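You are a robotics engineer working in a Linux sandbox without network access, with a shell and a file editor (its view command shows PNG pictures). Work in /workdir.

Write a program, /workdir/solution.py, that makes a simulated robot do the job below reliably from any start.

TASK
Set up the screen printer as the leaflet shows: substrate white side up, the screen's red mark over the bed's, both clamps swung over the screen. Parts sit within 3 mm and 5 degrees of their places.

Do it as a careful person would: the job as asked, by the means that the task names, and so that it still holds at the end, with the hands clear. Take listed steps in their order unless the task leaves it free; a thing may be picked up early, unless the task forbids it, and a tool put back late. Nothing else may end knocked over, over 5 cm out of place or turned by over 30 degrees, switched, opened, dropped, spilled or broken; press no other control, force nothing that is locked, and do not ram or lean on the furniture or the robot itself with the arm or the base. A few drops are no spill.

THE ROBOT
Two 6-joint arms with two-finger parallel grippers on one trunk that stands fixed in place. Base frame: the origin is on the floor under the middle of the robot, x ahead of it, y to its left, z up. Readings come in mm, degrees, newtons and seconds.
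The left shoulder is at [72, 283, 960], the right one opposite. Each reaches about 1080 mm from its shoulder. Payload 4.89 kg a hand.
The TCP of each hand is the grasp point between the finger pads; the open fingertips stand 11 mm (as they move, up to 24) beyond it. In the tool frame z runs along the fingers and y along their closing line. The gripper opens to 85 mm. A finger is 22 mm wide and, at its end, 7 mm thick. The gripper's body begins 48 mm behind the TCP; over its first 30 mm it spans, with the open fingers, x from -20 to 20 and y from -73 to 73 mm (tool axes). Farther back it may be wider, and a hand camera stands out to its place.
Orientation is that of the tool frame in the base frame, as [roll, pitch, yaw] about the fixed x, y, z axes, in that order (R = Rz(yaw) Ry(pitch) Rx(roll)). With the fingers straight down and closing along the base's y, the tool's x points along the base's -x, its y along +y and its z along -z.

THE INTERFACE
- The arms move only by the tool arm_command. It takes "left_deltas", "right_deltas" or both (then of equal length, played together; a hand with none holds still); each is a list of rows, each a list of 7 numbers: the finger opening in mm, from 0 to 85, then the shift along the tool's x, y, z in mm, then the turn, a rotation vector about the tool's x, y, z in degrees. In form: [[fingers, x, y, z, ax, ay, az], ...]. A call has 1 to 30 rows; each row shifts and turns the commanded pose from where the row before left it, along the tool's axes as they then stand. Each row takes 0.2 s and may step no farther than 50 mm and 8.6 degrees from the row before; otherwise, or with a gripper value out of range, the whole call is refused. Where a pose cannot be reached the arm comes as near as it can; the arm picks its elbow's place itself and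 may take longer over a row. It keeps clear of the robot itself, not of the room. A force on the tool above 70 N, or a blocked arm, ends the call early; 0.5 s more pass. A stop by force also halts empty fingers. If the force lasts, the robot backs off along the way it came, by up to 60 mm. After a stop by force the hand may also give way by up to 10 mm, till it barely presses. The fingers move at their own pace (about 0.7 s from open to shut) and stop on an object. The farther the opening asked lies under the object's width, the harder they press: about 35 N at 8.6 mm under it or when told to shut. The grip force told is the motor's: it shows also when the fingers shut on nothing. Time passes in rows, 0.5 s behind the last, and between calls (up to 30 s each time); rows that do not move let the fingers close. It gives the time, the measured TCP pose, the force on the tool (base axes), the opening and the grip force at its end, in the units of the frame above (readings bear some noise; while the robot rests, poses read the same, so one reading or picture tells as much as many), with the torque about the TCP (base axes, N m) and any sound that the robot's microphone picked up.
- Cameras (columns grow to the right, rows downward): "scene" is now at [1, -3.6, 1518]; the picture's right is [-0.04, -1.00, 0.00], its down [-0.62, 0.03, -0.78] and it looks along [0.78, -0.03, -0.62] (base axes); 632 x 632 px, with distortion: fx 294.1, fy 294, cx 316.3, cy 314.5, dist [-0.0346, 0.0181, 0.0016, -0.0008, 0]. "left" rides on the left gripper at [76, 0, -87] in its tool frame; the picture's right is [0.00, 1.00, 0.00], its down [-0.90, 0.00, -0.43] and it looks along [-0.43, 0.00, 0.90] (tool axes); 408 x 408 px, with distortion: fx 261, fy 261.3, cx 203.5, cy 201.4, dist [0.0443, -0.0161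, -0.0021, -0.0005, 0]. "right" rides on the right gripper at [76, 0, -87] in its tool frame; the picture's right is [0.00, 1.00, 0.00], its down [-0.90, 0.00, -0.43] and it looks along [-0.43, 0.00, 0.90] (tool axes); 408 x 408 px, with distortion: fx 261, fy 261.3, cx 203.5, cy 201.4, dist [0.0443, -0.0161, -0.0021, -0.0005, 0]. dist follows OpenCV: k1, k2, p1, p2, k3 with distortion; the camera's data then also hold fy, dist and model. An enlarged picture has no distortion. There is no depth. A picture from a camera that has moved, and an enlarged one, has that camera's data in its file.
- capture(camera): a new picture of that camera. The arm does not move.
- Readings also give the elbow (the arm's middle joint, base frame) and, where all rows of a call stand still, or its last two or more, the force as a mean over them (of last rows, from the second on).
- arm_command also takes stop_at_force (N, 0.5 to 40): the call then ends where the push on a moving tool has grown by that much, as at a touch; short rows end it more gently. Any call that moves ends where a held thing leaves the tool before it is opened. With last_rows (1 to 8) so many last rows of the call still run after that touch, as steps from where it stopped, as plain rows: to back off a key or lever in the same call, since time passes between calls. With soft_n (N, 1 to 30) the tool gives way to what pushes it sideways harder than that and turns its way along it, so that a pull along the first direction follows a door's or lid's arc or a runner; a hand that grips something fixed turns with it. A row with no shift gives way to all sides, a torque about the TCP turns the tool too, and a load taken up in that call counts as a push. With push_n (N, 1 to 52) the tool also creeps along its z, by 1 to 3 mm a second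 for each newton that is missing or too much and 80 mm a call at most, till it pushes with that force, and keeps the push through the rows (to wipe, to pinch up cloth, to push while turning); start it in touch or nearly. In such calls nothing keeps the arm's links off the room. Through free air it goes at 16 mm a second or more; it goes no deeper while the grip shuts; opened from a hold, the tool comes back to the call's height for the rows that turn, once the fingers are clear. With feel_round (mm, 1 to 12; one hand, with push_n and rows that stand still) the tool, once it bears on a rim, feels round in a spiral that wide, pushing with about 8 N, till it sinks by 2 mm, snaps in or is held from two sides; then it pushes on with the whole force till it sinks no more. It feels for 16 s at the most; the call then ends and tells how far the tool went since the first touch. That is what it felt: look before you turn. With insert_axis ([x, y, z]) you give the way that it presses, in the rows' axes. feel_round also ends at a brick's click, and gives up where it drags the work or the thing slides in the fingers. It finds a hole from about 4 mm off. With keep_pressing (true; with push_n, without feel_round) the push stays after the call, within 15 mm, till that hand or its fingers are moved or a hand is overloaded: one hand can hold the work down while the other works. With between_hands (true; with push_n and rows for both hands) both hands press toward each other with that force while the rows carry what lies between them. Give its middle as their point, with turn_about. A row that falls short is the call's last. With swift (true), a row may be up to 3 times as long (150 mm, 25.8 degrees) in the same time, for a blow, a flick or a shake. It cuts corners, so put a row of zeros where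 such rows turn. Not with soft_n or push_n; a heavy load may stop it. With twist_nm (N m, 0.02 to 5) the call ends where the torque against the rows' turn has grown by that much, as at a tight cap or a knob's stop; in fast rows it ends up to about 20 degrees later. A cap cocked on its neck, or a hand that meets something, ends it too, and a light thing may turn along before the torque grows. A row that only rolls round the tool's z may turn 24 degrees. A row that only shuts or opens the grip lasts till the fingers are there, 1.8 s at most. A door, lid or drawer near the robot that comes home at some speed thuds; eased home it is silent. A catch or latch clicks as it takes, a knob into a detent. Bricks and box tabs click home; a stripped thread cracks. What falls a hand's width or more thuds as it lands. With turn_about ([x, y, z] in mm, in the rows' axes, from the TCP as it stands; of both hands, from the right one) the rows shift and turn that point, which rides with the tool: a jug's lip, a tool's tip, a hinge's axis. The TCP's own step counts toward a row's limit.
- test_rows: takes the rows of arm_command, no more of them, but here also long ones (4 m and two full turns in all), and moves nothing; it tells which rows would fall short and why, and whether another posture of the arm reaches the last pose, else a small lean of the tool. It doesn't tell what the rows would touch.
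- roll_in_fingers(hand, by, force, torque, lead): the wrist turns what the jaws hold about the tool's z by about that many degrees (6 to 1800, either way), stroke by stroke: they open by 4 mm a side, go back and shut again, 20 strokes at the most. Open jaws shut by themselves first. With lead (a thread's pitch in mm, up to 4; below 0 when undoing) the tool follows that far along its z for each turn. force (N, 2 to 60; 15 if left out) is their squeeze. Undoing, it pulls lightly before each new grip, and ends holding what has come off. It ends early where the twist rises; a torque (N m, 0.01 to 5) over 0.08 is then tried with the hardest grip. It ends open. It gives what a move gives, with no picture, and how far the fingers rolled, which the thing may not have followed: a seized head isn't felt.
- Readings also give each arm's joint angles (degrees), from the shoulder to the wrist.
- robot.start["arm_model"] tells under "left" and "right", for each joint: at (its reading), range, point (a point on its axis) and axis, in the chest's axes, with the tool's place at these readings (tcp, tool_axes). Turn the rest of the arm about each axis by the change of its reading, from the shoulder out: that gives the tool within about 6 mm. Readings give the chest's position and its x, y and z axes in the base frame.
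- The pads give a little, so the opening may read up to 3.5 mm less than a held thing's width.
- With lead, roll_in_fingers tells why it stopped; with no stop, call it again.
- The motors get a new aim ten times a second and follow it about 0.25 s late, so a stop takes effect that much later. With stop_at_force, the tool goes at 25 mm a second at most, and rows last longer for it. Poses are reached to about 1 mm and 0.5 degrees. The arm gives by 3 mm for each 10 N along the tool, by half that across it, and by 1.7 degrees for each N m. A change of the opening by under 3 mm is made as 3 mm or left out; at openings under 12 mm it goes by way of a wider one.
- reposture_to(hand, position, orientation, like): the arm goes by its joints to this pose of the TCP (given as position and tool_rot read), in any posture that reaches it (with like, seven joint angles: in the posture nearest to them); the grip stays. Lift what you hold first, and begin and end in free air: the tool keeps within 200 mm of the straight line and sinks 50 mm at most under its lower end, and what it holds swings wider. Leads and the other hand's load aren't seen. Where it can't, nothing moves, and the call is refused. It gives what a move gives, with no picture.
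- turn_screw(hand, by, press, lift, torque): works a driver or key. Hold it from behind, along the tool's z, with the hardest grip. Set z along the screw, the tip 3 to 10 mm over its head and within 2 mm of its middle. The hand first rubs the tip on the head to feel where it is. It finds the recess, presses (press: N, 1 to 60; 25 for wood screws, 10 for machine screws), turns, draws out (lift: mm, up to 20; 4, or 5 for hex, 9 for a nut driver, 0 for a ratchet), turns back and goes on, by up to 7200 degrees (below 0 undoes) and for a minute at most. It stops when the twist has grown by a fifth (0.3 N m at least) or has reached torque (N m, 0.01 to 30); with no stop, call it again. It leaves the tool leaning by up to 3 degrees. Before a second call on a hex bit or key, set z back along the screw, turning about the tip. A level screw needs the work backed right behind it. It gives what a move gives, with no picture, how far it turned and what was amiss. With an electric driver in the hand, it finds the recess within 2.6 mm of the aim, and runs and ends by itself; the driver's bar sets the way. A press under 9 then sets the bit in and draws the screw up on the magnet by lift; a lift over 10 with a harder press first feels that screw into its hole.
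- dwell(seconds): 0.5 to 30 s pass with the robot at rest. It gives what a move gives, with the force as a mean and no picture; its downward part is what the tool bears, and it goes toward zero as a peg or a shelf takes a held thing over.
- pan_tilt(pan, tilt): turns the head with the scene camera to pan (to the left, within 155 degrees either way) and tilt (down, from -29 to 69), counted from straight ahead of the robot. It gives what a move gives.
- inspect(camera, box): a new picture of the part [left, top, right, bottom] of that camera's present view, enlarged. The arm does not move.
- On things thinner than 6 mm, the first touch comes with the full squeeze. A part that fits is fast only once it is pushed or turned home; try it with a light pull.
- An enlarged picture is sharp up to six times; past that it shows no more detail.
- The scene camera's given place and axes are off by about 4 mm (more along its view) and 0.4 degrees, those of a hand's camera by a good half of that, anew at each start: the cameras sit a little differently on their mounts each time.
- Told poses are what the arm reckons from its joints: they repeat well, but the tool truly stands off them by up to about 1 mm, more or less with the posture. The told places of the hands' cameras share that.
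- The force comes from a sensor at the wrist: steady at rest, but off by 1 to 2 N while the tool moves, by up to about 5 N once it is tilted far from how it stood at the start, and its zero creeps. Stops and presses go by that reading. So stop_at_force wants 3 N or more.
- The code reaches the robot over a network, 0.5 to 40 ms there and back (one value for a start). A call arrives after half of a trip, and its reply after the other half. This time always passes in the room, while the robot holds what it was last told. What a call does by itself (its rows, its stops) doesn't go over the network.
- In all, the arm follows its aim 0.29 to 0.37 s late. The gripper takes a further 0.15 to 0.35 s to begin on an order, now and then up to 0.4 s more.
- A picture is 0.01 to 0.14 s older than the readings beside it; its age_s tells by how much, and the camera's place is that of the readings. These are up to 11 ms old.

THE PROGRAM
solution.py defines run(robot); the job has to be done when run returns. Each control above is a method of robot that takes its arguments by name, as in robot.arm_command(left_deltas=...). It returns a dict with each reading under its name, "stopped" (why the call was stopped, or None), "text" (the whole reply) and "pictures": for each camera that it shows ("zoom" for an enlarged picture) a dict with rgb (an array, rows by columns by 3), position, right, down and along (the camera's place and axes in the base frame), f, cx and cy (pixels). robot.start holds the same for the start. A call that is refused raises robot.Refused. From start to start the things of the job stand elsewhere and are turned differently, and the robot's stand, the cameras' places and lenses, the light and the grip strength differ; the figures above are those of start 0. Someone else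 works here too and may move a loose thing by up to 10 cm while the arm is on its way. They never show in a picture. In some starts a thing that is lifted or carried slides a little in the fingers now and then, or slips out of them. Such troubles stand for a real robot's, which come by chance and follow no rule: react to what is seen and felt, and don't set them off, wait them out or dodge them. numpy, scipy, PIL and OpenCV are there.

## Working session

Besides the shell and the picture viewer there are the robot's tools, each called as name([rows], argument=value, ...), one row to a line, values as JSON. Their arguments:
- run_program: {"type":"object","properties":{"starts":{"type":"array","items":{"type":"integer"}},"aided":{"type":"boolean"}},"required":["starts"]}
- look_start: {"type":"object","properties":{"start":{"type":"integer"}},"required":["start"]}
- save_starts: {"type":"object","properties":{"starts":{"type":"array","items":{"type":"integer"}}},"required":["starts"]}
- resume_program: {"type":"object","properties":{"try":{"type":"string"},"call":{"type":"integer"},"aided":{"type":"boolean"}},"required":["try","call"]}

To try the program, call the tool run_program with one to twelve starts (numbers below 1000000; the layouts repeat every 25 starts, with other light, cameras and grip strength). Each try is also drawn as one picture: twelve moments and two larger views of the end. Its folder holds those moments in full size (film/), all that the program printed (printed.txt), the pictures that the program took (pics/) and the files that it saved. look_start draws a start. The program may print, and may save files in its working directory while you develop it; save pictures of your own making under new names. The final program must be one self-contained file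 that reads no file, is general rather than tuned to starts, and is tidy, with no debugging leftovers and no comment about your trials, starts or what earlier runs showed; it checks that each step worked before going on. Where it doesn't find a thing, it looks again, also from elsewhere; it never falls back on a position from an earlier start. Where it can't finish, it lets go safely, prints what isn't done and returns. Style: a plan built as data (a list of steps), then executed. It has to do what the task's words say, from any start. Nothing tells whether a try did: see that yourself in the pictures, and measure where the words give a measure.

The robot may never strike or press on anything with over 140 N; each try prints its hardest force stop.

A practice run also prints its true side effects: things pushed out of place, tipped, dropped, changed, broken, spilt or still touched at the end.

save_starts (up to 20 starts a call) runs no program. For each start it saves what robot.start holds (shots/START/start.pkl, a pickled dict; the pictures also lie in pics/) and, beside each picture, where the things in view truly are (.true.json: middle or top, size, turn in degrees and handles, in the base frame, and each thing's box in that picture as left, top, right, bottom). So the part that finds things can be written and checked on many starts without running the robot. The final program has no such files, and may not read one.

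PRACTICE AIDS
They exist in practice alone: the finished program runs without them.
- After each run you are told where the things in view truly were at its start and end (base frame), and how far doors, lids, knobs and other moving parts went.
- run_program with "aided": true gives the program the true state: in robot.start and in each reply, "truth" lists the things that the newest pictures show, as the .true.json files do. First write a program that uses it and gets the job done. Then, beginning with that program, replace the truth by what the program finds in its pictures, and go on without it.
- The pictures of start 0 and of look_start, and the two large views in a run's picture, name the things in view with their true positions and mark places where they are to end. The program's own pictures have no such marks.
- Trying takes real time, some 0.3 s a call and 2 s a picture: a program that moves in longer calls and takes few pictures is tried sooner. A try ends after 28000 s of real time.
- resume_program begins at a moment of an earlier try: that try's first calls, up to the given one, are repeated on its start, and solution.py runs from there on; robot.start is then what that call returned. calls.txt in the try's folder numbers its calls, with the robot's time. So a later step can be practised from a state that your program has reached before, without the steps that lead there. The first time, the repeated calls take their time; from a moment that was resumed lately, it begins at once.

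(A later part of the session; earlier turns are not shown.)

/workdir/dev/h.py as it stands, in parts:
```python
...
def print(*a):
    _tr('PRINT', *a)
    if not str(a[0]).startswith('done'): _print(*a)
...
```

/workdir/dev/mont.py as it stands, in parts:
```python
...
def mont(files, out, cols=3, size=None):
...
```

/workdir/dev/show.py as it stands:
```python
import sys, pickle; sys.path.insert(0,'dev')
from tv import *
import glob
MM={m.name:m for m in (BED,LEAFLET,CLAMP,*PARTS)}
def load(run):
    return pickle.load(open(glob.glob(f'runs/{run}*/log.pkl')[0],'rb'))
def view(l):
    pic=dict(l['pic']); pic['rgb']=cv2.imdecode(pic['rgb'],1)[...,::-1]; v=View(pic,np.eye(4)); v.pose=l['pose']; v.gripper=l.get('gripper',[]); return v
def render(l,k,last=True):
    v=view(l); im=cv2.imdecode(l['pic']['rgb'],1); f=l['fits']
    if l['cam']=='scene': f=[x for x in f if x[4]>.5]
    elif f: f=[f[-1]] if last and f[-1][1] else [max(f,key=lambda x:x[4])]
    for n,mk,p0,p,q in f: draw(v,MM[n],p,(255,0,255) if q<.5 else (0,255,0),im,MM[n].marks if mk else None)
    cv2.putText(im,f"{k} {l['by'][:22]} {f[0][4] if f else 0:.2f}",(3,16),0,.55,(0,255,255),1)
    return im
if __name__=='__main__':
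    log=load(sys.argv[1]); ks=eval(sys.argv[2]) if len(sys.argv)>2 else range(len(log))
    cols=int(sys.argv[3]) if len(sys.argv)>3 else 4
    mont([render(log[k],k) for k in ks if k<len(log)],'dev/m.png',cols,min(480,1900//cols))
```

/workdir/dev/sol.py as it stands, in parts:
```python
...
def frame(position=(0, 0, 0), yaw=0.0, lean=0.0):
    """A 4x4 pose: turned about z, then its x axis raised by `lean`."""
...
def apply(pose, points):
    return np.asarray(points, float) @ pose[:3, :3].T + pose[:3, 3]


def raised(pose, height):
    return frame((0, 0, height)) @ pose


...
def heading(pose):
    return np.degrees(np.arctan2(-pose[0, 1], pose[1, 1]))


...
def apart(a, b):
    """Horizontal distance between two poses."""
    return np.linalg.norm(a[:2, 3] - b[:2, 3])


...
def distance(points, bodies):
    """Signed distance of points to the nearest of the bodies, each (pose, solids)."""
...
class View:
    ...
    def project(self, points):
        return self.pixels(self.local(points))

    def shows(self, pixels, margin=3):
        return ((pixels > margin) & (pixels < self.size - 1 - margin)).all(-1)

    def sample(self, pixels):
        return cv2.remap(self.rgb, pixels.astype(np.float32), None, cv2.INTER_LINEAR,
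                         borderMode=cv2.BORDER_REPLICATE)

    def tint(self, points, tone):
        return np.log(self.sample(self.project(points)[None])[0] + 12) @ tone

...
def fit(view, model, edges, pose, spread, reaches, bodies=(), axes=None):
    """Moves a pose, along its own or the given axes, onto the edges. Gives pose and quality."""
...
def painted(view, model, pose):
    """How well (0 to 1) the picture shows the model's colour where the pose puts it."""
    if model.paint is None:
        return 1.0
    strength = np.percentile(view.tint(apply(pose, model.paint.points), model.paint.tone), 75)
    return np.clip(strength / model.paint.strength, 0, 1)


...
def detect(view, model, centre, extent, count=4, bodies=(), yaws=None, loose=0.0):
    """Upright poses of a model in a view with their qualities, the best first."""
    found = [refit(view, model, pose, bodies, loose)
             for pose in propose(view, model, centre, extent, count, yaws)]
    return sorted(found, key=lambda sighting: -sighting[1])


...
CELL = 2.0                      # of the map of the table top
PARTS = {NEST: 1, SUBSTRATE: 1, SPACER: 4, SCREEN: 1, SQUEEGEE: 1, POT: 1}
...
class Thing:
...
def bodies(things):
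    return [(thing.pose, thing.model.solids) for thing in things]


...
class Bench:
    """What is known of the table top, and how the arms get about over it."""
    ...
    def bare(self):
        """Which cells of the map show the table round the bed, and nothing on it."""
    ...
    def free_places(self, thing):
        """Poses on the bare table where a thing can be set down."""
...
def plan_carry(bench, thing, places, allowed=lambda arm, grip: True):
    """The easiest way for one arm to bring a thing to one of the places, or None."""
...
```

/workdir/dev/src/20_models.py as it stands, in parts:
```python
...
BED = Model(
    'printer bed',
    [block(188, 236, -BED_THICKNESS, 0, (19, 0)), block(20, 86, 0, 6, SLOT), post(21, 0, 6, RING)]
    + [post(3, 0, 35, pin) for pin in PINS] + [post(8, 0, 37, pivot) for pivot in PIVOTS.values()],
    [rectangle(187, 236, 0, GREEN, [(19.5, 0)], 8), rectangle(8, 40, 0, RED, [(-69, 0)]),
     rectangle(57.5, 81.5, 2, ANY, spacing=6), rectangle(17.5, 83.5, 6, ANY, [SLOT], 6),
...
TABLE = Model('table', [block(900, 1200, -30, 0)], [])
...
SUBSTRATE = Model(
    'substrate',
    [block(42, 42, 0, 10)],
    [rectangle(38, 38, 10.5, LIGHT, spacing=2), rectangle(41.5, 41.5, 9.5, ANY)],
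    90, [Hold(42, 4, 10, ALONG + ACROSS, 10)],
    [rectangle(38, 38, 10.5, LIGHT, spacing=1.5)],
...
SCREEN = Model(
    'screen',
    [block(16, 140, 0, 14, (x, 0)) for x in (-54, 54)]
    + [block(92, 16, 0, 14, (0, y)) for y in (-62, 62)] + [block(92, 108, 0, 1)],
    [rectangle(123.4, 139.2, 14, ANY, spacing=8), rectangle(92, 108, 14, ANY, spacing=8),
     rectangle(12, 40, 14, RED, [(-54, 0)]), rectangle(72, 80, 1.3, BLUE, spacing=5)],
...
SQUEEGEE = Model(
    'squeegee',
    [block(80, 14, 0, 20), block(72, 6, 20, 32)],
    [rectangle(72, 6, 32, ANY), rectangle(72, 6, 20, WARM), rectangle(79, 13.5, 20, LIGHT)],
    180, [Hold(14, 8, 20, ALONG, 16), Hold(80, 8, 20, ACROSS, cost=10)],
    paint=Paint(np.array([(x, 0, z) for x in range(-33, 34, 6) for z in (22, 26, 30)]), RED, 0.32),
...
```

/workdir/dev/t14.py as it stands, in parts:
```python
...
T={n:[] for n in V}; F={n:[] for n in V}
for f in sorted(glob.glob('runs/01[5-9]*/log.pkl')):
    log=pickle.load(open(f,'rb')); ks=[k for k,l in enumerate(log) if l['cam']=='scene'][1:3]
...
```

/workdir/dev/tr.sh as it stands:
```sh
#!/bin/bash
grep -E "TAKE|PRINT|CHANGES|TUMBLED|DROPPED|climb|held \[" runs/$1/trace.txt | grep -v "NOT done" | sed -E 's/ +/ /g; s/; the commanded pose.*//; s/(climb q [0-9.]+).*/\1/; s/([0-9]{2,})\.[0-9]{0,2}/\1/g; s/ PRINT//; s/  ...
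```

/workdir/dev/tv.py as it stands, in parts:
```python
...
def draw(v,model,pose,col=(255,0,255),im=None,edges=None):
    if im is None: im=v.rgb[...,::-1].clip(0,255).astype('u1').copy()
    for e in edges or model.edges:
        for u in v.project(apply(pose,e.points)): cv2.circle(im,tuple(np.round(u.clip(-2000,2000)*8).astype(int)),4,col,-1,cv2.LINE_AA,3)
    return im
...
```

```bash
cd /workdir && dev/tr.sh 020_start58 | head -60; grep SURVEY runs/020_start58/trace.txt | cut -c1-330 | uniq -f2 | head -14
```

```text
[72s 12c] done: printer found
[78s 34c] TAKE vacuum nest left w 54 68 cost 1.5 from [ 691 -135 763 0 0. 48] to [785 50 779 -0.11 0.04 -89]
[120s 36c] DROPPED at [ 693 -132 812 0 0.6 48]
[120s 36c] nest in the bed's frame: (test drop)
[128s 47c] TAKE vacuum nest left w 54 68 cost 1.7 from [ 691 -135 763 0 0. -132] to [785 50 779 -0.11 0.04 -89]
[164s 49c] held [ 0.15 0.07 0.37 -0.13 0.17 -0.21]
[179s 50c] done: nest in the bed's frame
[197s 55c] CHANGES substrate []
[208s 61c] TUMBLED substrate q 0.02 [ 614 -164 776] up [-0. 1. -0.] pics [24, 25]
[222s 68c] TUMBLED substrate q 0.90 [ 910 -149 744] up [-0. 0 1.] pics [26, 27]
[222s 68c] TAKE substrate right w 42 56 cost 3.5 TUMBLED from [ 909 -149 766 0 -8. -5.4 ] to [ 723 -129 766 0 -8. 0 ]
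[233s 68c] climb q 0.97
[237s 68c] climb q 0.91
[275s 73c] CHANGES substrate []
[286s 80c] TUMBLED substrate q 0.12 [ 701 -162 760] up [-1. 0 -0.] pics [35, 36]
[299s 86c] TUMBLED substrate q 0.97 [ 724 -129 744] up [0. 0 1.] pics [37, 38]
[299s 86c] TAKE substrate right w 42 56 cost 0.3 TUMBLED from [ 724 -129 765 0 -0. -0.38] to [ 784 -159 765 0 0. 30 ]
[310s 87c] climb q 0.97
[315s 87c] climb q 0.89
[351s 92c] CHANGES substrate []
[363s 98c] TUMBLED substrate q 0.94 [ 784 -160 744] up [-0. 0 1.] pics [46, 47]
[363s 98c] TAKE substrate right w 42 56 cost 4.0 TUMBLED from [ 783 -161 767 0 -15 29 ] to [ 932 -160 767 0 -15 0 ]
[373s 99c] climb q 0.97
[378s 99c] climb q 0.93
[416s 104c] CHANGES substrate []
[428s 110c] TUMBLED substrate q 0.89 [ 933 -160 745] up [ 0.01 -0.01 1. ] pics [55, 56]
[428s 110c] substrate in the nest: the substrate cannot be gripped where it lies
[453s 115c] CHANGES substrate []
[466s 121c] TUMBLED substrate q 0.89 [ 933 -160 744] up [0. 0 1.] pics [62, 63]
[466s 121c] substrate in the nest: the substrate cannot be gripped where it lies
[492s 127c] CHANGES substrate []
[504s 133c] TUMBLED substrate q 0.91 [ 933 -160 745] up [ 0.03 -0.01 1. ] pics [69, 70]
[504s 133c] substrate in the nest: the substrate cannot be gripped where it lies
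[530s 138c] CHANGES substrate []
[542s 143c] TUMBLED substrate q 0.90 [ 933 -160 744] up [-0. 0 1.] pics [76, 77]
[542s 143c] substrate in the nest: the substrate cannot be gripped where it lies
[565s 147c] CHANGES substrate []
[578s 153c] TUMBLED substrate q 0.89 [ 933 -160 744] up [-0. 0 1.] pics [83, 84]
[578s 153c] substrate in the nest: the substrate cannot be gripped where it lies
[603s 159c] CHANGES substrate []
[617s 165c] TUMBLED substrate q 0.91 [ 933 -160 744] up [0. 0 1.] pics [90, 91]
[617s 165c] substrate in the nest: the substrate cannot be gripped where it lies
[644s 171c] CHANGES substrate []
[657s 178c] TUMBLED substrate q 0.89 [ 933 -160 744] up [-0. 0 1.] pics [97, 98]
[657s 178c] substrate in the nest: the substrate cannot be gripped where it lies
[683s 184c] CHANGES substrate []
[695s 188c] TUMBLED substrate q 0.90 [ 933 -160 744] up [-0. 0 1.] pics [104, 105]
[695s 188c] substrate in the nest: the substrate cannot be gripped where it lies
[718s 192c] CHANGES substrate []
[730s 196c] TUMBLED substrate q 0.90 [ 933 -160 744] up [0. 0 1.] pics [111, 112]
[730s 197c] substrate in the nest: the substrate cannot be gripped where it lies
[78s 34c] SURVEY [('spacer', 685, 97, 739, 0), ('spacer', 657, -16, 739, 0), ('te pot', 760, -235, 739, 0), ('m nest', 692, -135, 739, 48), ('spacer', 637, 229, 739, 0), ('ueegee', 630, 62, 739, 61), ('spacer', 943, 23, 739, 0), ('screen', 758, 267, 739, 157)]
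[128s 47c] SURVEY [('spacer', 685, 97, 739, 0), ('spacer', 657, -16, 739, 0), ('te pot', 760, -235, 739, 0), ('spacer', 637, 229, 739, 0), ('ueegee', 630, 62, 739, 61), ('spacer', 943, 23, 739, 0), ('screen', 758, 267, 739, 157), ('m nest', 692, -135, 739, 48)]
[184s 54c] SURVEY [('spacer', 685, 97, 739, 0), ('spacer', 657, -16, 739, 0), ('te pot', 760, -235, 739, 0), ('spacer', 637, 229, 739, 0), ('ueegee', 630, 62, 739, 61), ('spacer', 943, 23, 739, 0), ('screen', 758, 267, 739, 157)]
```

View /workdir/runs/020_start58/film.png

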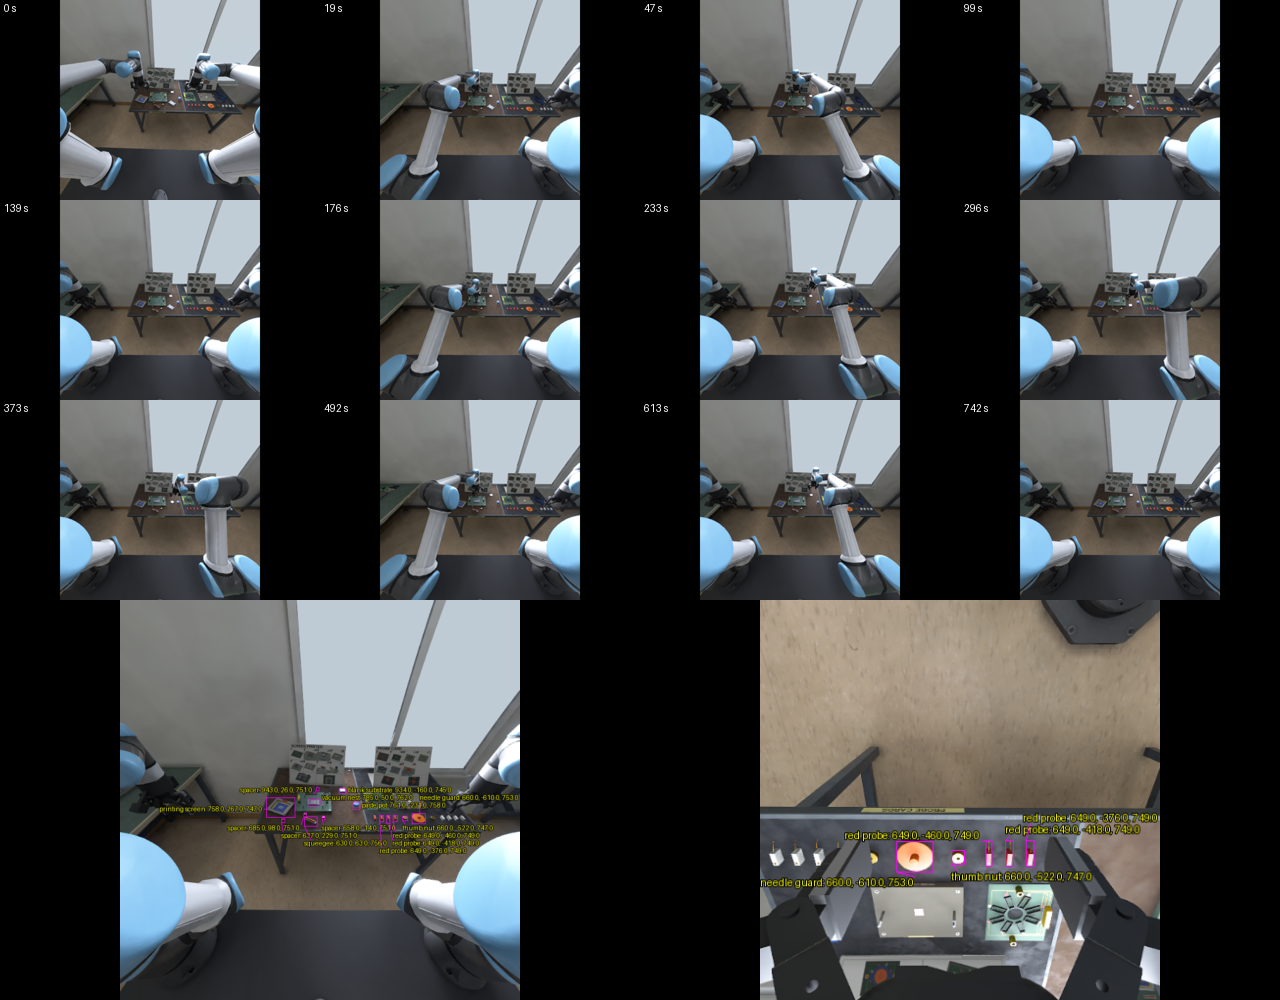

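```bash
cd /workdir && cat > dev/t16.py <<'EOF'
from show import *
log=load(sys.argv[1]); name=sys.argv[2]; m=MM[name]; ims=[]
ks=[k for k,l in enumerate(log) if l['cam']=='scene' and any(f[0]==name for f in l['fits'])]
for k in ks[:12]:
    l=log[k]; v=view(l); n,_,p0,p,q=max([f for f in l['fits'] if f[0]==name],key=lambda f:f[4])
    if q<.5: continue
    t=v.tint(apply(p,m.paint.points),m.paint.tone)
    print(k,p[:3,3].round(),'q %.2f paint %.2f'%(q,painted(v,m,p)),np.percentile(t,[25,50,75,90,100]).round(2))
    im=cv2.imdecode(l['pic']['rgb'],1); u=v.project(p[:3,3]).astype(int); c=cv2.getRectSubPix(im,(110,110),tuple(map(float,u))); ims.append(cv2.resize(c,(330,330),interpolation=cv2.INTER_CUBIC))
mont(ims,'dev/m.png',6,330)
EOF
python3 dev/t16.py 020_start58 substrate
```

```text
7 [736.  49. 739.] q 0.52 paint 0.29 [0.  0.1 0.1 0.1 0.1]
8 [ 911. -153.  739.] q 0.66 paint 0.68 [0.  0.2 0.3 0.5 0.6]
12 [736.  49. 739.] q 0.51 paint 0.30 [0.  0.1 0.1 0.1 0.1]
13 [ 911. -153.  739.] q 0.69 paint 0.64 [0.  0.2 0.3 0.5 0.5]
20 [ 911. -153.  739.] q 0.68 paint 0.65 [0.  0.2 0.3 0.5 0.5]
31 [ 724. -132.  739.] q 0.55 paint 0.60 [0.  0.1 0.3 0.4 0.5]
42 [ 785. -164.  739.] q 0.70 paint 0.64 [-0.   0.1  0.3  0.3  0.3]
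51 [ 934. -164.  739.] q 0.56 paint 0.81 [0.  0.2 0.4 0.4 0.6]
```

View /workdir/dev/m.png

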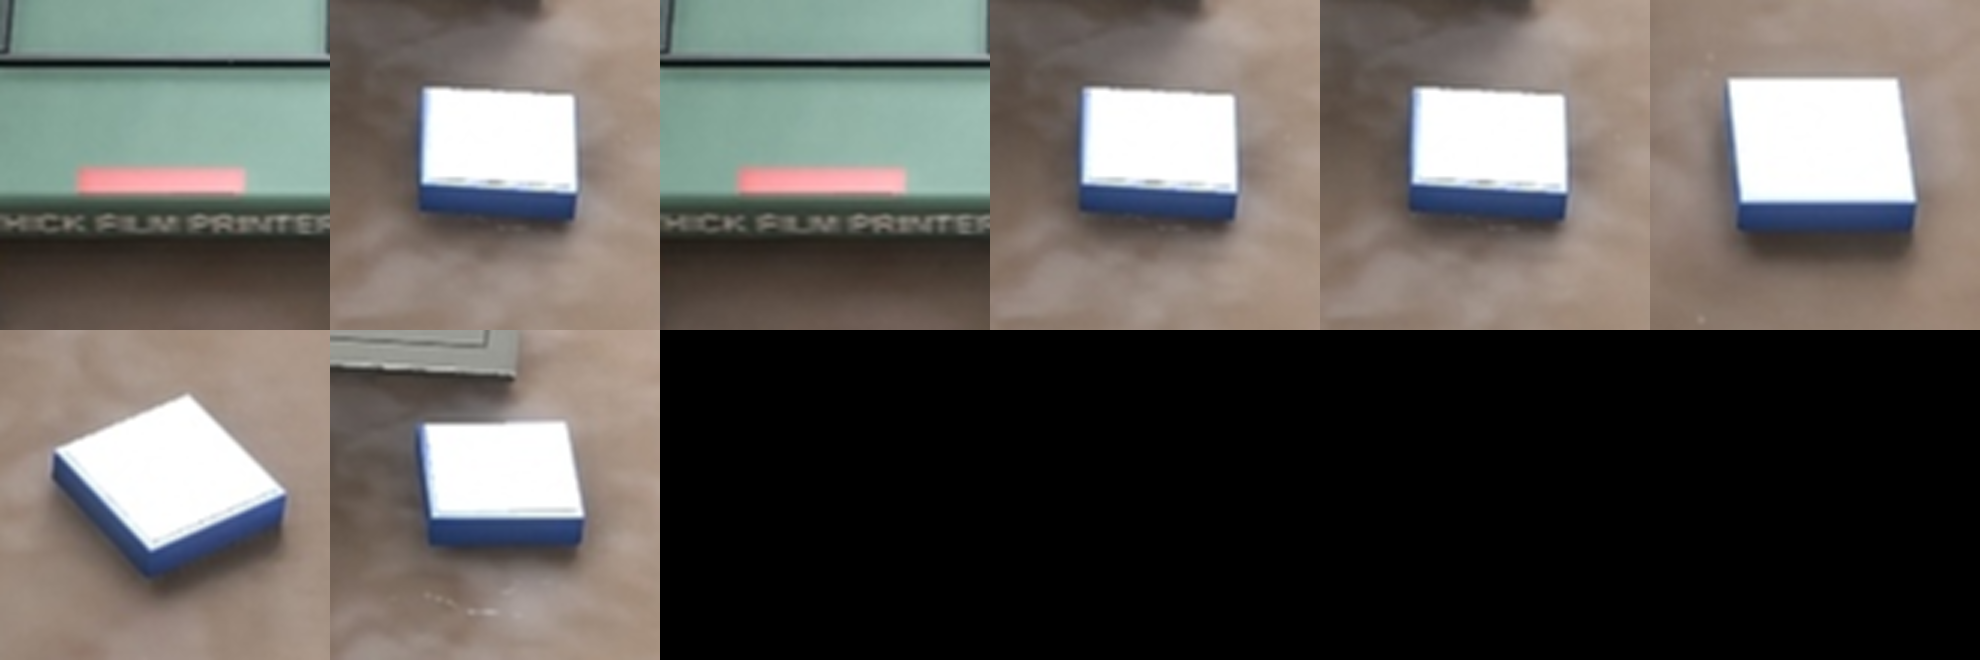

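```bash
cd /workdir && cat > dev/t17.py <<'EOF'
from show import *
log=load(sys.argv[1]); m=SUBSTRATE; ims=[]
for k,l in enumerate(log[:60]):
    if 'climb' not in l or l['climb'][1][1]<.8: continue
    v=view(l); P=l['climb'][1][0]; p0=frame((P[0,3],P[1,3],739.5),heading(P))
    p,q=fit(v,m,m.edges,p0,(20,20,0,0,0,20),(3,1.5,1)); p2,q2=fit(v,m,m.marks,p,(2,2,.5,.3,.3,2),(1.5,.8,.5))
    print(k,p[:3,3].round(1),'q %.2f paint %.2f marks %.2f'%(q,painted(v,m,p),q2), (p2-p0)[:3,3].round(2))
    ims.append(cv2.imdecode(l['pic']['rgb'],1))
mont(ims[:14],'dev/m.png',7,270)
EOF
python3 dev/t17.py 020_start58; cat dev/t10.py
```

```text
26 [ 911.1 -149.5  739.5] q 0.85 paint 1.00 marks 1.00 [ 0.3 -0.1  0.2]
27 [ 910.2 -149.5  739.5] q 0.91 paint 1.00 marks 1.00 [-0.3 -0.1  0.4]
28 [ 910.8 -149.5  739.5] q 0.91 paint 1.00 marks 1.00 [-0.   0.1  0.1]
29 [ 911.1 -149.5  739.5] q 0.99 paint 1.00 marks 1.00 [-0.  -0.1  0.3]
37 [ 724.2 -129.2  739.5] q 0.83 paint 1.00 marks 1.00 [-0.1  0.   0.3]
38 [ 724.1 -129.3  739.5] q 0.96 paint 1.00 marks 1.00 [-0.  -0.2  0.5]
39 [ 724.2 -129.2  739.5] q 0.98 paint 1.00 marks 1.00 [-0.  -0.   0.2]
40 [ 724.4 -129.2  739.5] q 0.85 paint 1.00 marks 0.75 [-0.1  0.1  0.2]
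46 [ 785.2 -160.8  739.5] q 0.88 paint 1.00 marks 1.00 [ 0.1 -0.1  0.1]
47 [ 784.9 -160.9  739.5] q 0.93 paint 1.00 marks 1.00 [-0.1 -0.2  0.6]
48 [ 785.1 -160.3  739.5] q 0.86 paint 1.00 marks 1.00 [-0.1 -0.1  0.2]
49 [ 785.3 -160.4  739.5] q 0.94 paint 1.00 marks 0.91 [-0.2 -0.   0.3]
55 [ 934.2 -160.6  739.5] q 0.87 paint 1.00 marks 1.00 [ 0.1 -0.3  0.1]
56 [ 933.6 -160.1  739.5] q 0.91 paint 1.00 marks 1.00 [-0.3  0.1  0.5]
from show import *
SUBSTRATE.paint=Paint(rectangle(40.5,40.5,8,ANY).points,BLUE,-9)
POT.paint=Paint(np.vstack([circle(17.5, z, ANY, count=12).points for z in (28, 30)]), BLUE, 0.35)
R={}
def pval(v,m,p): return np.percentile(np.log(v.sample(v.project(apply(p,m.paint.points))[None])[0]+12)@m.paint.tone,75)
for f in sorted(glob.glob(f'runs/{sys.argv[1]}/log.pkl')):
    log=pickle.load(open(f,'rb')); tr=open(f.replace('log.pkl','trace.txt')).read().split('\n'); state='take'
    for line in tr:
        if 'SURVEY' in line: state='empty'
        if ' TAKE ' in line: state='take'
        if 'SEATED' in line: state='seated'
        if '  pic ' in line: k=int(line.split('pic ')[1].split()[0])
        if '  sight ' in line and log[k]['fits']:
            F=log[k]['fits']; n,_,_,p,q2=F[-1]; m=MM[n]
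            if not m.paint: continue
            v=view(log[k]); b=max(F[:-1],key=lambda x:x[4])
            R.setdefault((n,state),[]).append((b[4],pval(v,m,b[3]),f[5:16],k))
    for k,l in enumerate(log):
        if l['cam']=='scene' and l['fits']:
            v=None
            for n,_,_,p,q in l['fits']:
                if MM[n].paint and q>.6:
                    v=v or view(l); R.setdefault((n,'head'),[]).append((q,pval(v,MM[n],p),f[5:16],k))
pickle.dump(R,open('dev/paints.pkl','wb'))
for key in sorted(R):
    a=np.array([r[:2] for r in R[key]]); print(key,len(a))
    print('   paint hist',dict(zip(np.round(np.arange(-.2,1.3,.1),1).tolist(),np.histogram(a[:,1].clip(-.2,1.29),np.arange(-.2,1.31,.1))[0].tolist())))
```

View /workdir/dev/m.png

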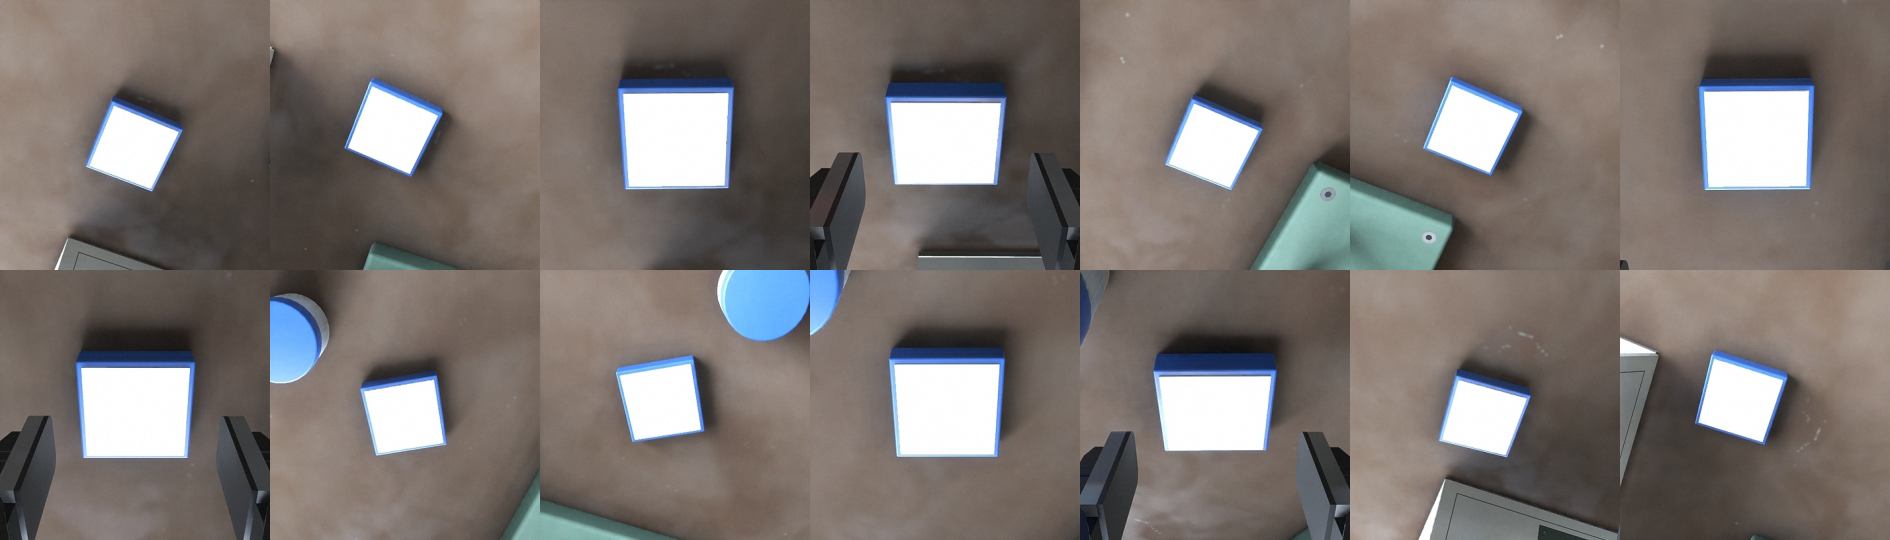

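```bash
cd /workdir && ls shots/3 shots/3/pics runs/020_start58 | head -40; python3 -c "
import json,glob
print(json.load(open(glob.glob('shots/3/pics/*scene*.true.json')[0])))" | cut -c1-700
```

```text
runs/020_start58:
calls.txt
film
film.png
log.pkl
pics
printed.txt
solution.py
trace.txt

shots/3:
pics
start.pkl

shots/3/pics:
000_left.json
000_left.png
000_left.true.json
000_right.json
000_right.png
000_right.true.json
000_scene.json
000_scene.png
000_scene.true.json
{'time_s': 0.0, 'things': [{'name': 'vacuum nest', 'centre': [777.0, -210.0, 746.0], 'size': [78.0, 54.0, 13.0], 'yaw': 115.0, 'tilt': 0, 'foot_top_z': [740.0, 753.0], 'box': [354, 367, 382, 386]}, {'name': 'blank substrate', 'centre': [753.0, -117.0, 745.0], 'size': [42.0, 42.0, 11.0], 'yaw': -136.0, 'tilt': 0, 'foot_top_z': [740.0, 751.0], 'box': [332, 376, 350, 390]}, {'name': 'spacer', 'centre': [771.0, 196.0, 751.0], 'size': [16.0, 15.0, 22.0], 'yaw': -124.0, 'tilt': 0, 'foot_top_z': [740.0, 762.0], 'box': [241, 376, 246, 384]}, {'name': 'spacer', 'centre': [745.0, 124.0, 751.0], 'size': [16.0, 15.0, 22.0], 'yaw': -110.0, 'tilt': 0, 'foot_top_z': [740.0, 762.0], 'box': [262, 381, 267, 3
```

```bash
cd /workdir && cat > dev/t18.py <<'EOF'
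from show import *
import re
# head quality of every true part in the first survey of every run, with the present models
runs=sorted(glob.glob('runs/01[5-9]*/log.pkl')+glob.glob('runs/0[2-9]*/log.pkl')); lay={}
for f in runs:
    n=int(f.split('start')[1].split('/')[0]); s=[l for l in open(f.replace('log.pkl','trace.txt')) if 'SURVEY' in l]
    if s:
        L=eval(s[0].split('SURVEY ')[1])
        if len(L)==9: lay.setdefault(n%25,L)
SH={m.name[-6:]:m for m in PARTS}; R={}; done=set()
for f in runs:
    n=int(f.split('start')[1].split('/')[0])
    if n%25 not in lay or n in done: continue
    done.add(n); log=pickle.load(open(f,'rb')); vs=[view(l) for l in [l for l in log if l['cam']=='scene'][1:3]]
    for nm,x,y,z,yaw in lay[n%25]:
        m=SH[nm]; p0=frame((x,y,739.5),yaw)
        o=[(detect(v,m,p0[:3,3],(8,8),2)+[(p0,0)])[0]+(v,) for v in vs if v.shows(v.project(p0[:3,3]))]; p,q,v=max(o,key=lambda t:t[1])
        R.setdefault(nm,[]).append((round(float(q),2),round(float(painted(v,m,p)),2),n))
print(len(done),'starts')
for nm in R: print(nm,'median',np.median([r[0] for r in R[nm]]),sorted(R[nm])[:7])
EOF
python3 dev/t18.py
```

```text
29 starts
spacer median 0.98 [(0.77, 1.0, 0), (0.77, 1.0, 53), (0.78, 1.0, 57), (0.78, 1.0, 57), (0.82, 1.0, 27), (0.82, 1.0, 50), (0.82, 1.0, 57)]
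te pot median 1.0 [(0.94, 1.0, 1), (0.94, 1.0, 59), (0.98, 1.0, 51), (1.0, 1.0, 0), (1.0, 1.0, 2), (1.0, 1.0, 4), (1.0, 1.0, 7)]
ueegee median 0.96 [(0.52, 0.63, 54), (0.81, 0.82, 27), (0.82, 1.0, 51), (0.85, 1.0, 56), (0.86, 1.0, 35), (0.87, 1.0, 4), (0.87, 1.0, 29)]
screen median 0.9 [(0.67, 1.0, 51), (0.7, 1.0, 57), (0.74, 1.0, 36), (0.76, 1.0, 34), (0.8, 1.0, 7), (0.83, 1.0, 33), (0.84, 1.0, 31)]
m nest median 0.92 [(0.8, 1.0, 54), (0.81, 1.0, 36), (0.82, 1.0, 4), (0.82, 1.0, 31), (0.83, 1.0, 52), (0.85, 1.0, 50), (0.86, 1.0, 56)]
strate median 0.89 [(0.45, 0.69, 58), (0.64, 0.81, 34), (0.7, 1.0, 36), (0.73, 1.0, 32), (0.76, 1.0, 52), (0.79, 1.0, 7), (0.79, 1.0, 57)]
```

```bash
cd /workdir && cat > dev/t19.py <<'EOF'
from show import *
ims=[]
for run,m,x,y,yaw in (('020_start54',SQUEEGEE,753,-278,-25),('016_start27',SQUEEGEE,0,0,0),('020_start51',SCREEN,846,127,-74),('020_start57',SCREEN,756,232,186),('018_start36',SCREEN,0,0,0),('018_start34',SUBSTRATE,0,0,0)):
    log=load(run); c=[(f[4],k,f[3]) for k,l in list(enumerate(log))[:12] if l['cam']=='scene' for f in l['fits'] if f[0]==m.name and (not x or apart(f[3],frame((x,y,0)))<10)]
    q,k,p=max(c,key=lambda t:t[0]); v=view(log[k]); im=cv2.imdecode(log[k]['pic']['rgb'],1); u=tuple(map(float,v.project(p[:3,3]))); s=int(m.radius*3+30)
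    if m.paint: print(run,np.sort(v.tint(apply(p,m.paint.points),m.paint.tone)).round(2))
    big=lambda im:cv2.resize(cv2.getRectSubPix(im,(s,s),u),(480,480),interpolation=cv2.INTER_CUBIC)
    ims.append(big(im)); ims.append(big(draw(v,m,p,(0,255,0),im.copy(),None)))
mont(ims,'dev/m.png',4,470)
EOF
python3 dev/t19.py; grep -E "SURVEY|TUMBLED sq|TAKE sq|CHANGES sq" runs/020_start54/trace.txt | sed -E "s/\('(spacer|screen|te pot|m nest|strate)'[^)]*\),? ?//g" | cut -c1-160 | tail -12
```

```text
020_start54 [0.1 0.1 0.1 0.1 0.1 0.2 0.2 0.2 0.2 0.2 0.2 0.2 0.2 0.2 0.2 0.2 0.2 0.2 0.2 0.2 0.2 0.2 0.2 0.2 0.2 0.2 0.2 0.2 0.2 0.2 0.2 0.2 0.2 0.5 0.6 0.6]
016_start27 [0.1 0.1 0.1 0.1 0.1 0.1 0.1 0.1 0.1 0.1 0.1 0.1 0.1 0.1 0.2 0.2 0.2 0.2 0.2 0.2 0.2 0.2 0.2 0.2 0.3 0.3 0.3 0.3 0.3 0.3 0.3 0.3 0.3 0.3 0.5 0.6]
018_start34 [-0.  -0.  -0.  -0.  -0.  -0.  -0.  -0.  -0.  -0.  -0.   0.   0.   0.1  0.2  0.2  0.2  0.2  0.2  0.2  0.2  0.2  0.2  0.2  0.2  0.2  0.2  0.2  0.2  0.2  0.2  0.2  0.2  0.2  0.2  0.2  0.3  0.3  0.3
  0.5  0.5  0.5  0.5  0.5  0.6  0.6  0.6  0.6  0.6  0.6  0.6  0.6]
[1005s 310c] SURVEY []
[1039s 318c] SURVEY []
[1140s 325c] SURVEY []
[1153s 326c] CHANGES squeegee []
[1164s 329c] TUMBLED squeegee q 0.88 [ 752.52 -278.61  755.88] up [-0. -0.  1.] pics [151, 152]
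[1164s 329c] TAKE squeegee right w 14 28 cost 0.3 TUMBLED from [ 752.52 -278.61  772.28    0.     -0.    -24.98] to [ 715.46 -181.07  772.28    0.      0.     -
[1200s 334c] SURVEY [('ueegee', 716, -183, 740, 0)]
[1200s 335c] TAKE squeegee left w 80 85.0 cost 24.4  from [ 716.09 -181.57  763.87   -0.    -22.    -89.8 ] to [927.68  19.66 779.78  -0.05 -21.95   0.19]
[1248s 337c] SURVEY []
[1276s 339c] SURVEY []
[1345s 352c] SURVEY []
[1422s 367c] SURVEY []
```

View /workdir/dev/m.png

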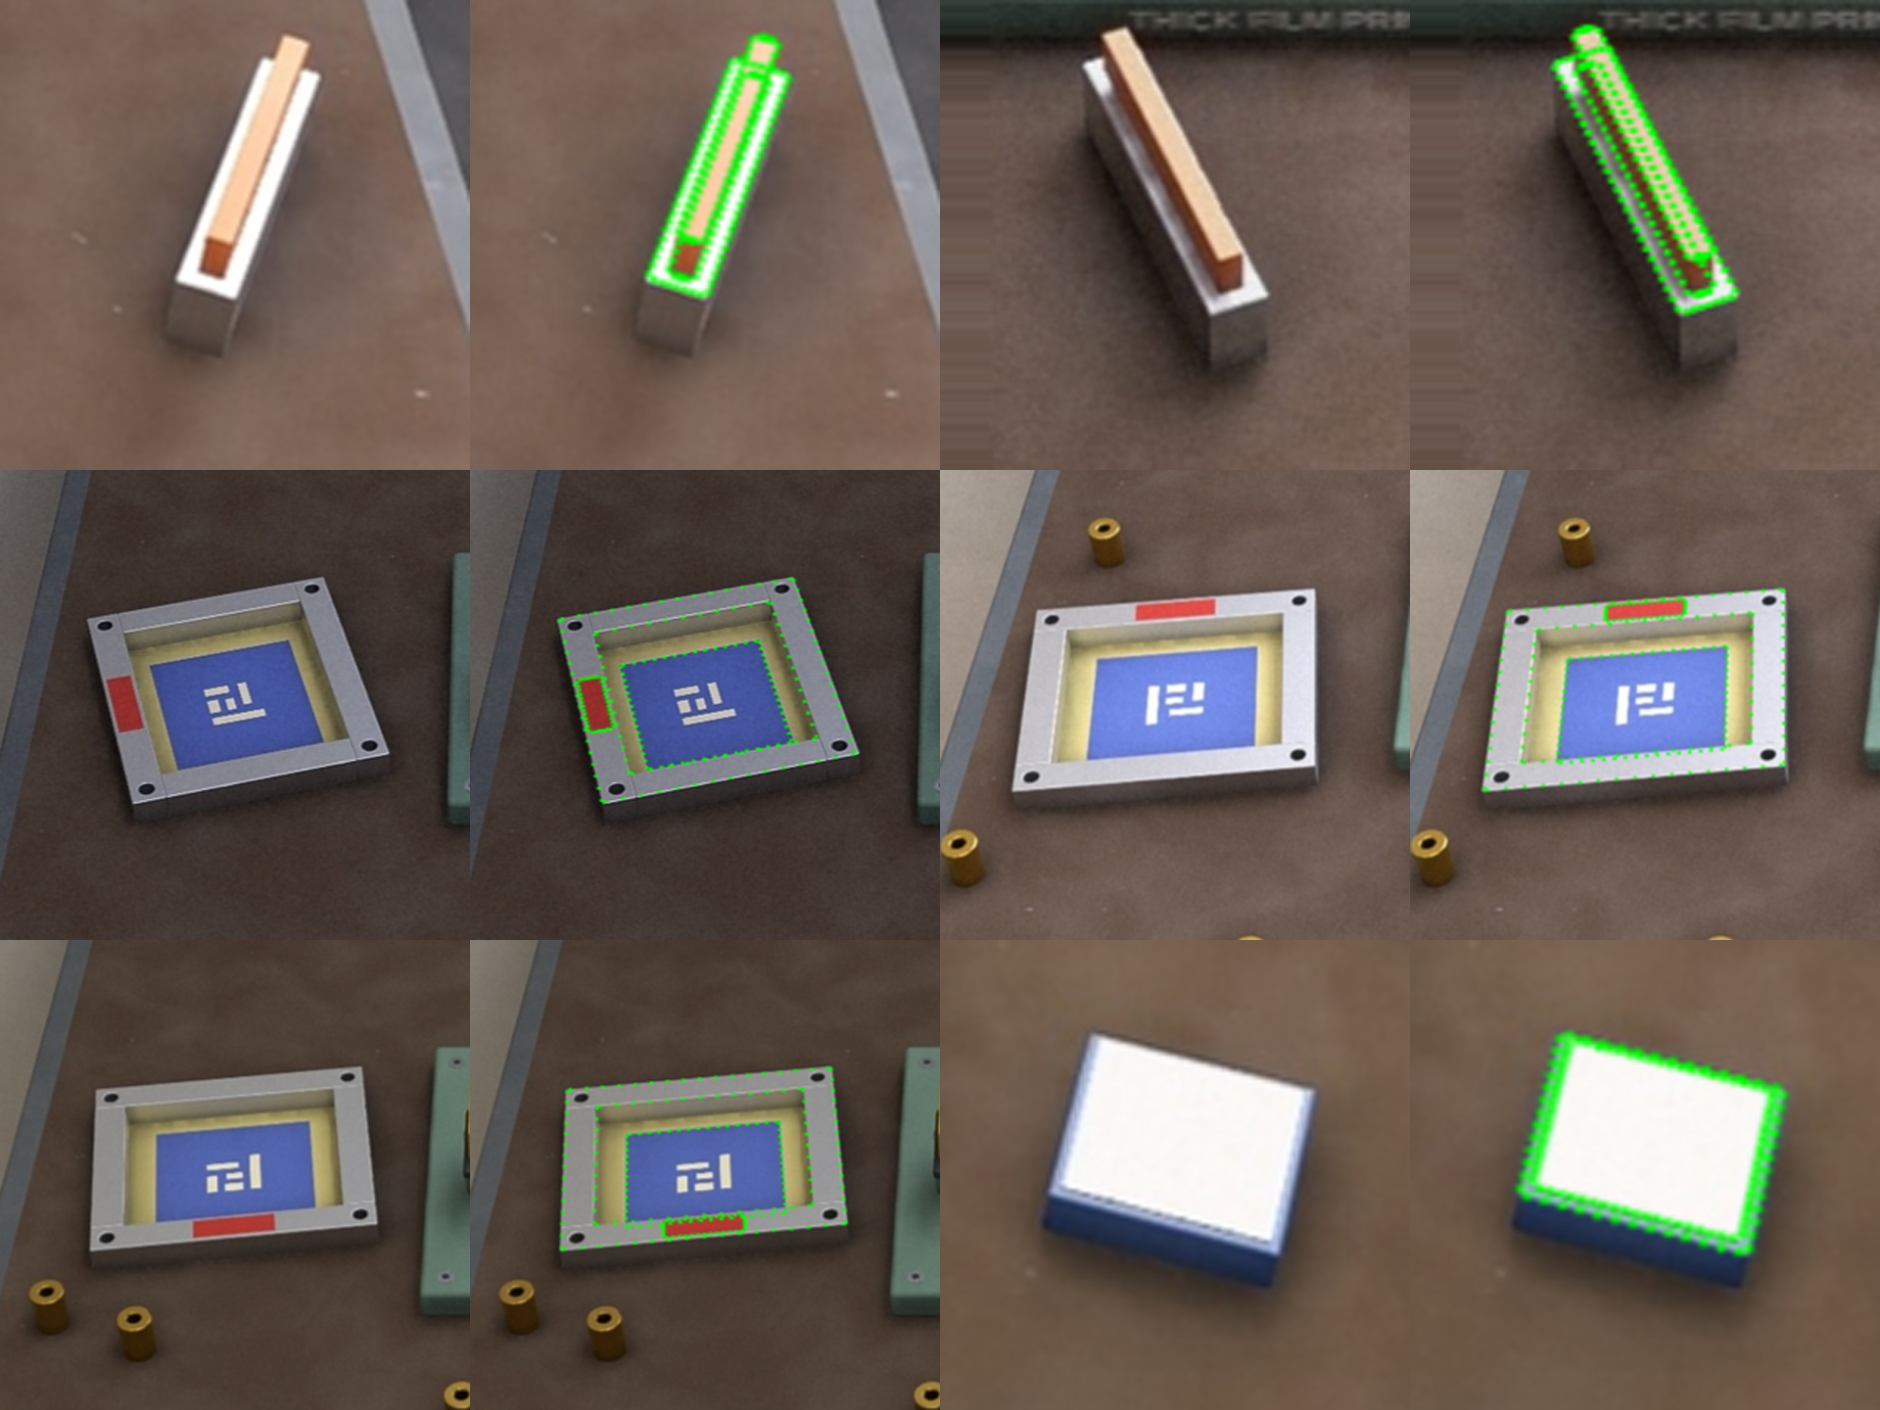

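```bash
cd /workdir && cat > dev/t20.py <<'EOF'
from tum import *
import pickle
class R: start=pickle.load(open('shots/8/start.pkl','rb'))
log=load('020_start58'); l=[l for l in log if 'map' in l][3]; t=[l for l in log if 'tum' in l][5]['tum']
b=Bench(R); b.map=l['map'].astype('f4'); b.table=l['table']; b.cells=apply(b.table, np.mgrid[-330:330:CELL, -420:420:CELL, :1].T[0])
MM['table']=TABLE; b.fixed=[Thing(MM[n],p) for n,p in t[5]]; th=Thing(SUBSTRATE,t[4][0],True); b.loose=[th]
print([(n,p[:3,3].round()) for n,p in t[5]]); pl=b.free_places(th); print(len(pl),{tuple(p[:2,3].round()) for p in pl})
c=plan_carry(b,th,pl); print(c and c.cost)
im=(np.exp(b.map)-12).clip(0,255).astype('u1')[...,::-1].copy(); im2=im.copy(); im2[b.bare()]=im[b.bare()]//2+np.uint8([0,0,100]); cv2.imwrite('dev/m.png',cv2.resize(np.hstack([im,im2]),None,fx=2,fy=2))
EOF
python3 dev/t20.py
```

```text
[('printer bed', array([785.,  50., 755.])), ('table', array([785.,  50., 739.])), ('leaflet', array([1001.,   34.,  739.])), ('swing clamp', array([785., 142., 755.])), ('swing clamp', array([785., -42., 755.])), ('vacuum nest', array([785.,  50., 755.])), ('spacer', array([685.,  97., 739.])), ('spacer', array([657., -16., 739.])), ('paste pot', array([ 760., -235.,  739.])), ('spacer', array([637., 229., 739.])), ('squeegee', array([630.,  62., 739.])), ('spacer', array([943.,  23., 739.])), ('screen', array([758., 267., 739.]))]
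0 set()
None
```

View /workdir/dev/m.png

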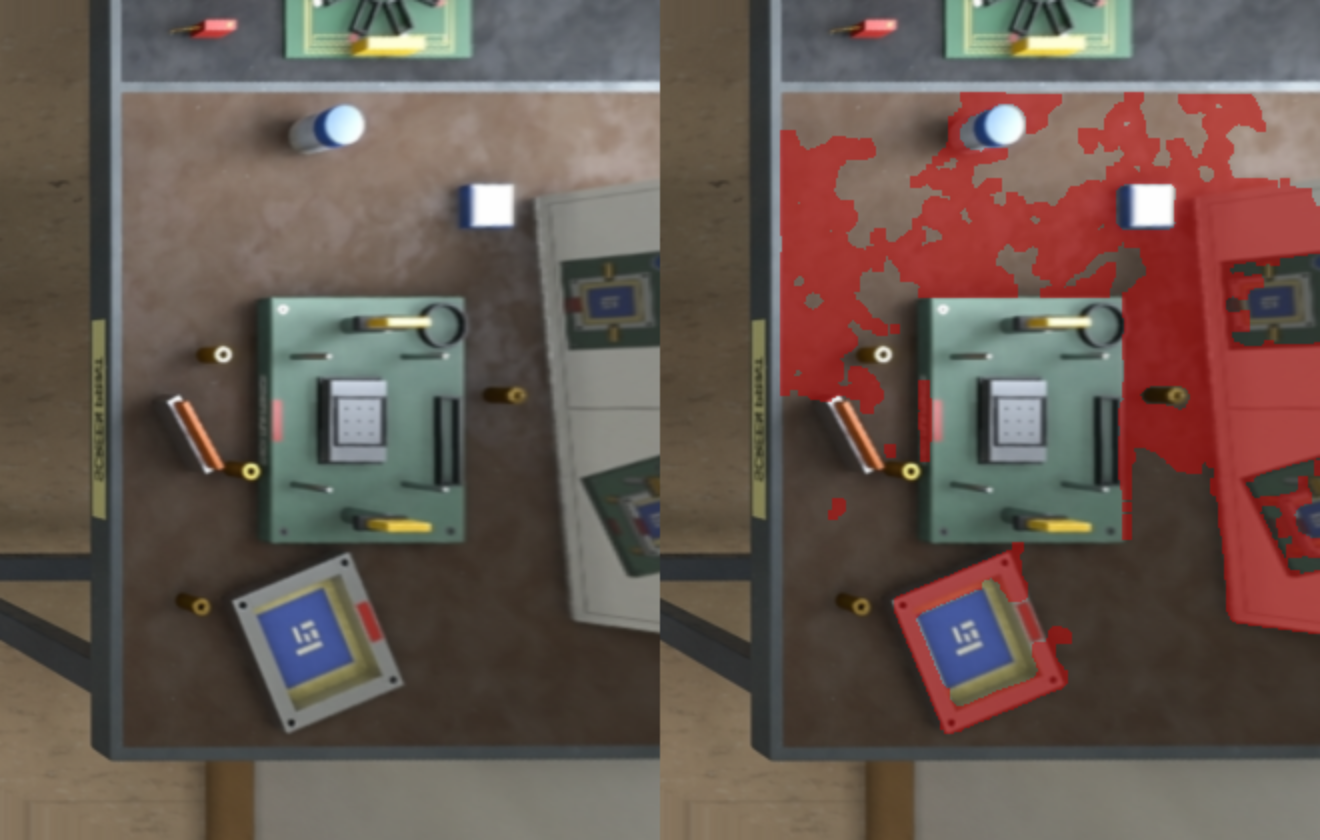

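```bash
cd /workdir && cat > dev/t21.py <<'EOF'
from show import *
class B(Bench):
    def __init__(s): pass
def bare(self,th):
    slopes = np.gradient(cv2.GaussianBlur(self.map, (0, 0), 1.0), axis=(0, 1))
    even = np.uint8(np.hypot(*slopes).max(2) < th)
    _, labels, stats, _ = cv2.connectedComponentsWithStats(cv2.morphologyEx(even, cv2.MORPH_OPEN, np.ones((5, 5))), connectivity=4)
    beside = labels[abs(distance(self.cells, bodies(self.fixed[:1])) - 45) < 20]
    return (labels > 0) & np.isin(labels, beside) & (stats[labels, cv2.CC_STAT_AREA] > 800)
ims=[]; done=set()
for f in sorted(glob.glob('runs/01[5-9]*/log.pkl')+glob.glob('runs/0[2-9]*/log.pkl'))[::-1]:
    n=int(f.split('start')[1].split('/')[0])
    if n in done: continue
    done.add(n); log=pickle.load(open(f,'rb')); v=view([l for l in log if l['cam']=='scene'][3])
    c=[l for l in open(f.replace('log.pkl','trace.txt')) if 'CAL' in l][0]; x,y,z,_,_,yaw=map(float,c.split('bed [')[1].strip(' ]\n').split())
    b=B(); b.bed=frame((x,y,z),yaw); b.table=raised(b.bed,-16); b.fixed=[Thing(BED,b.bed)]
    b.cells=apply(b.table, np.mgrid[-330:330:CELL, -420:420:CELL, :1].T[0]); b.map=np.log(v.sample(v.project(b.cells))+12)
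    m=bare(b,float(sys.argv[1])) if len(sys.argv)>1 else b.bare()
    im=(np.exp(b.map)-12).clip(0,255).astype('u1')[...,::-1].copy(); im[m]=im[m]//2+np.uint8([0,0,100]); cv2.putText(im,str(n),(3,14),0,.5,(0,255,255),1); ims.append(cv2.resize(im,None,fx=.7,fy=.7,interpolation=cv2.INTER_AREA))
print(len(ims)); ims=(ims+[ims[0]*0]*32)[:32]; cv2.imwrite('dev/m.png',np.vstack([np.hstack(ims[i:i+8]) for i in range(0,32,8)]))
EOF
python3 dev/t21.py 0.035
```

```text
29
```

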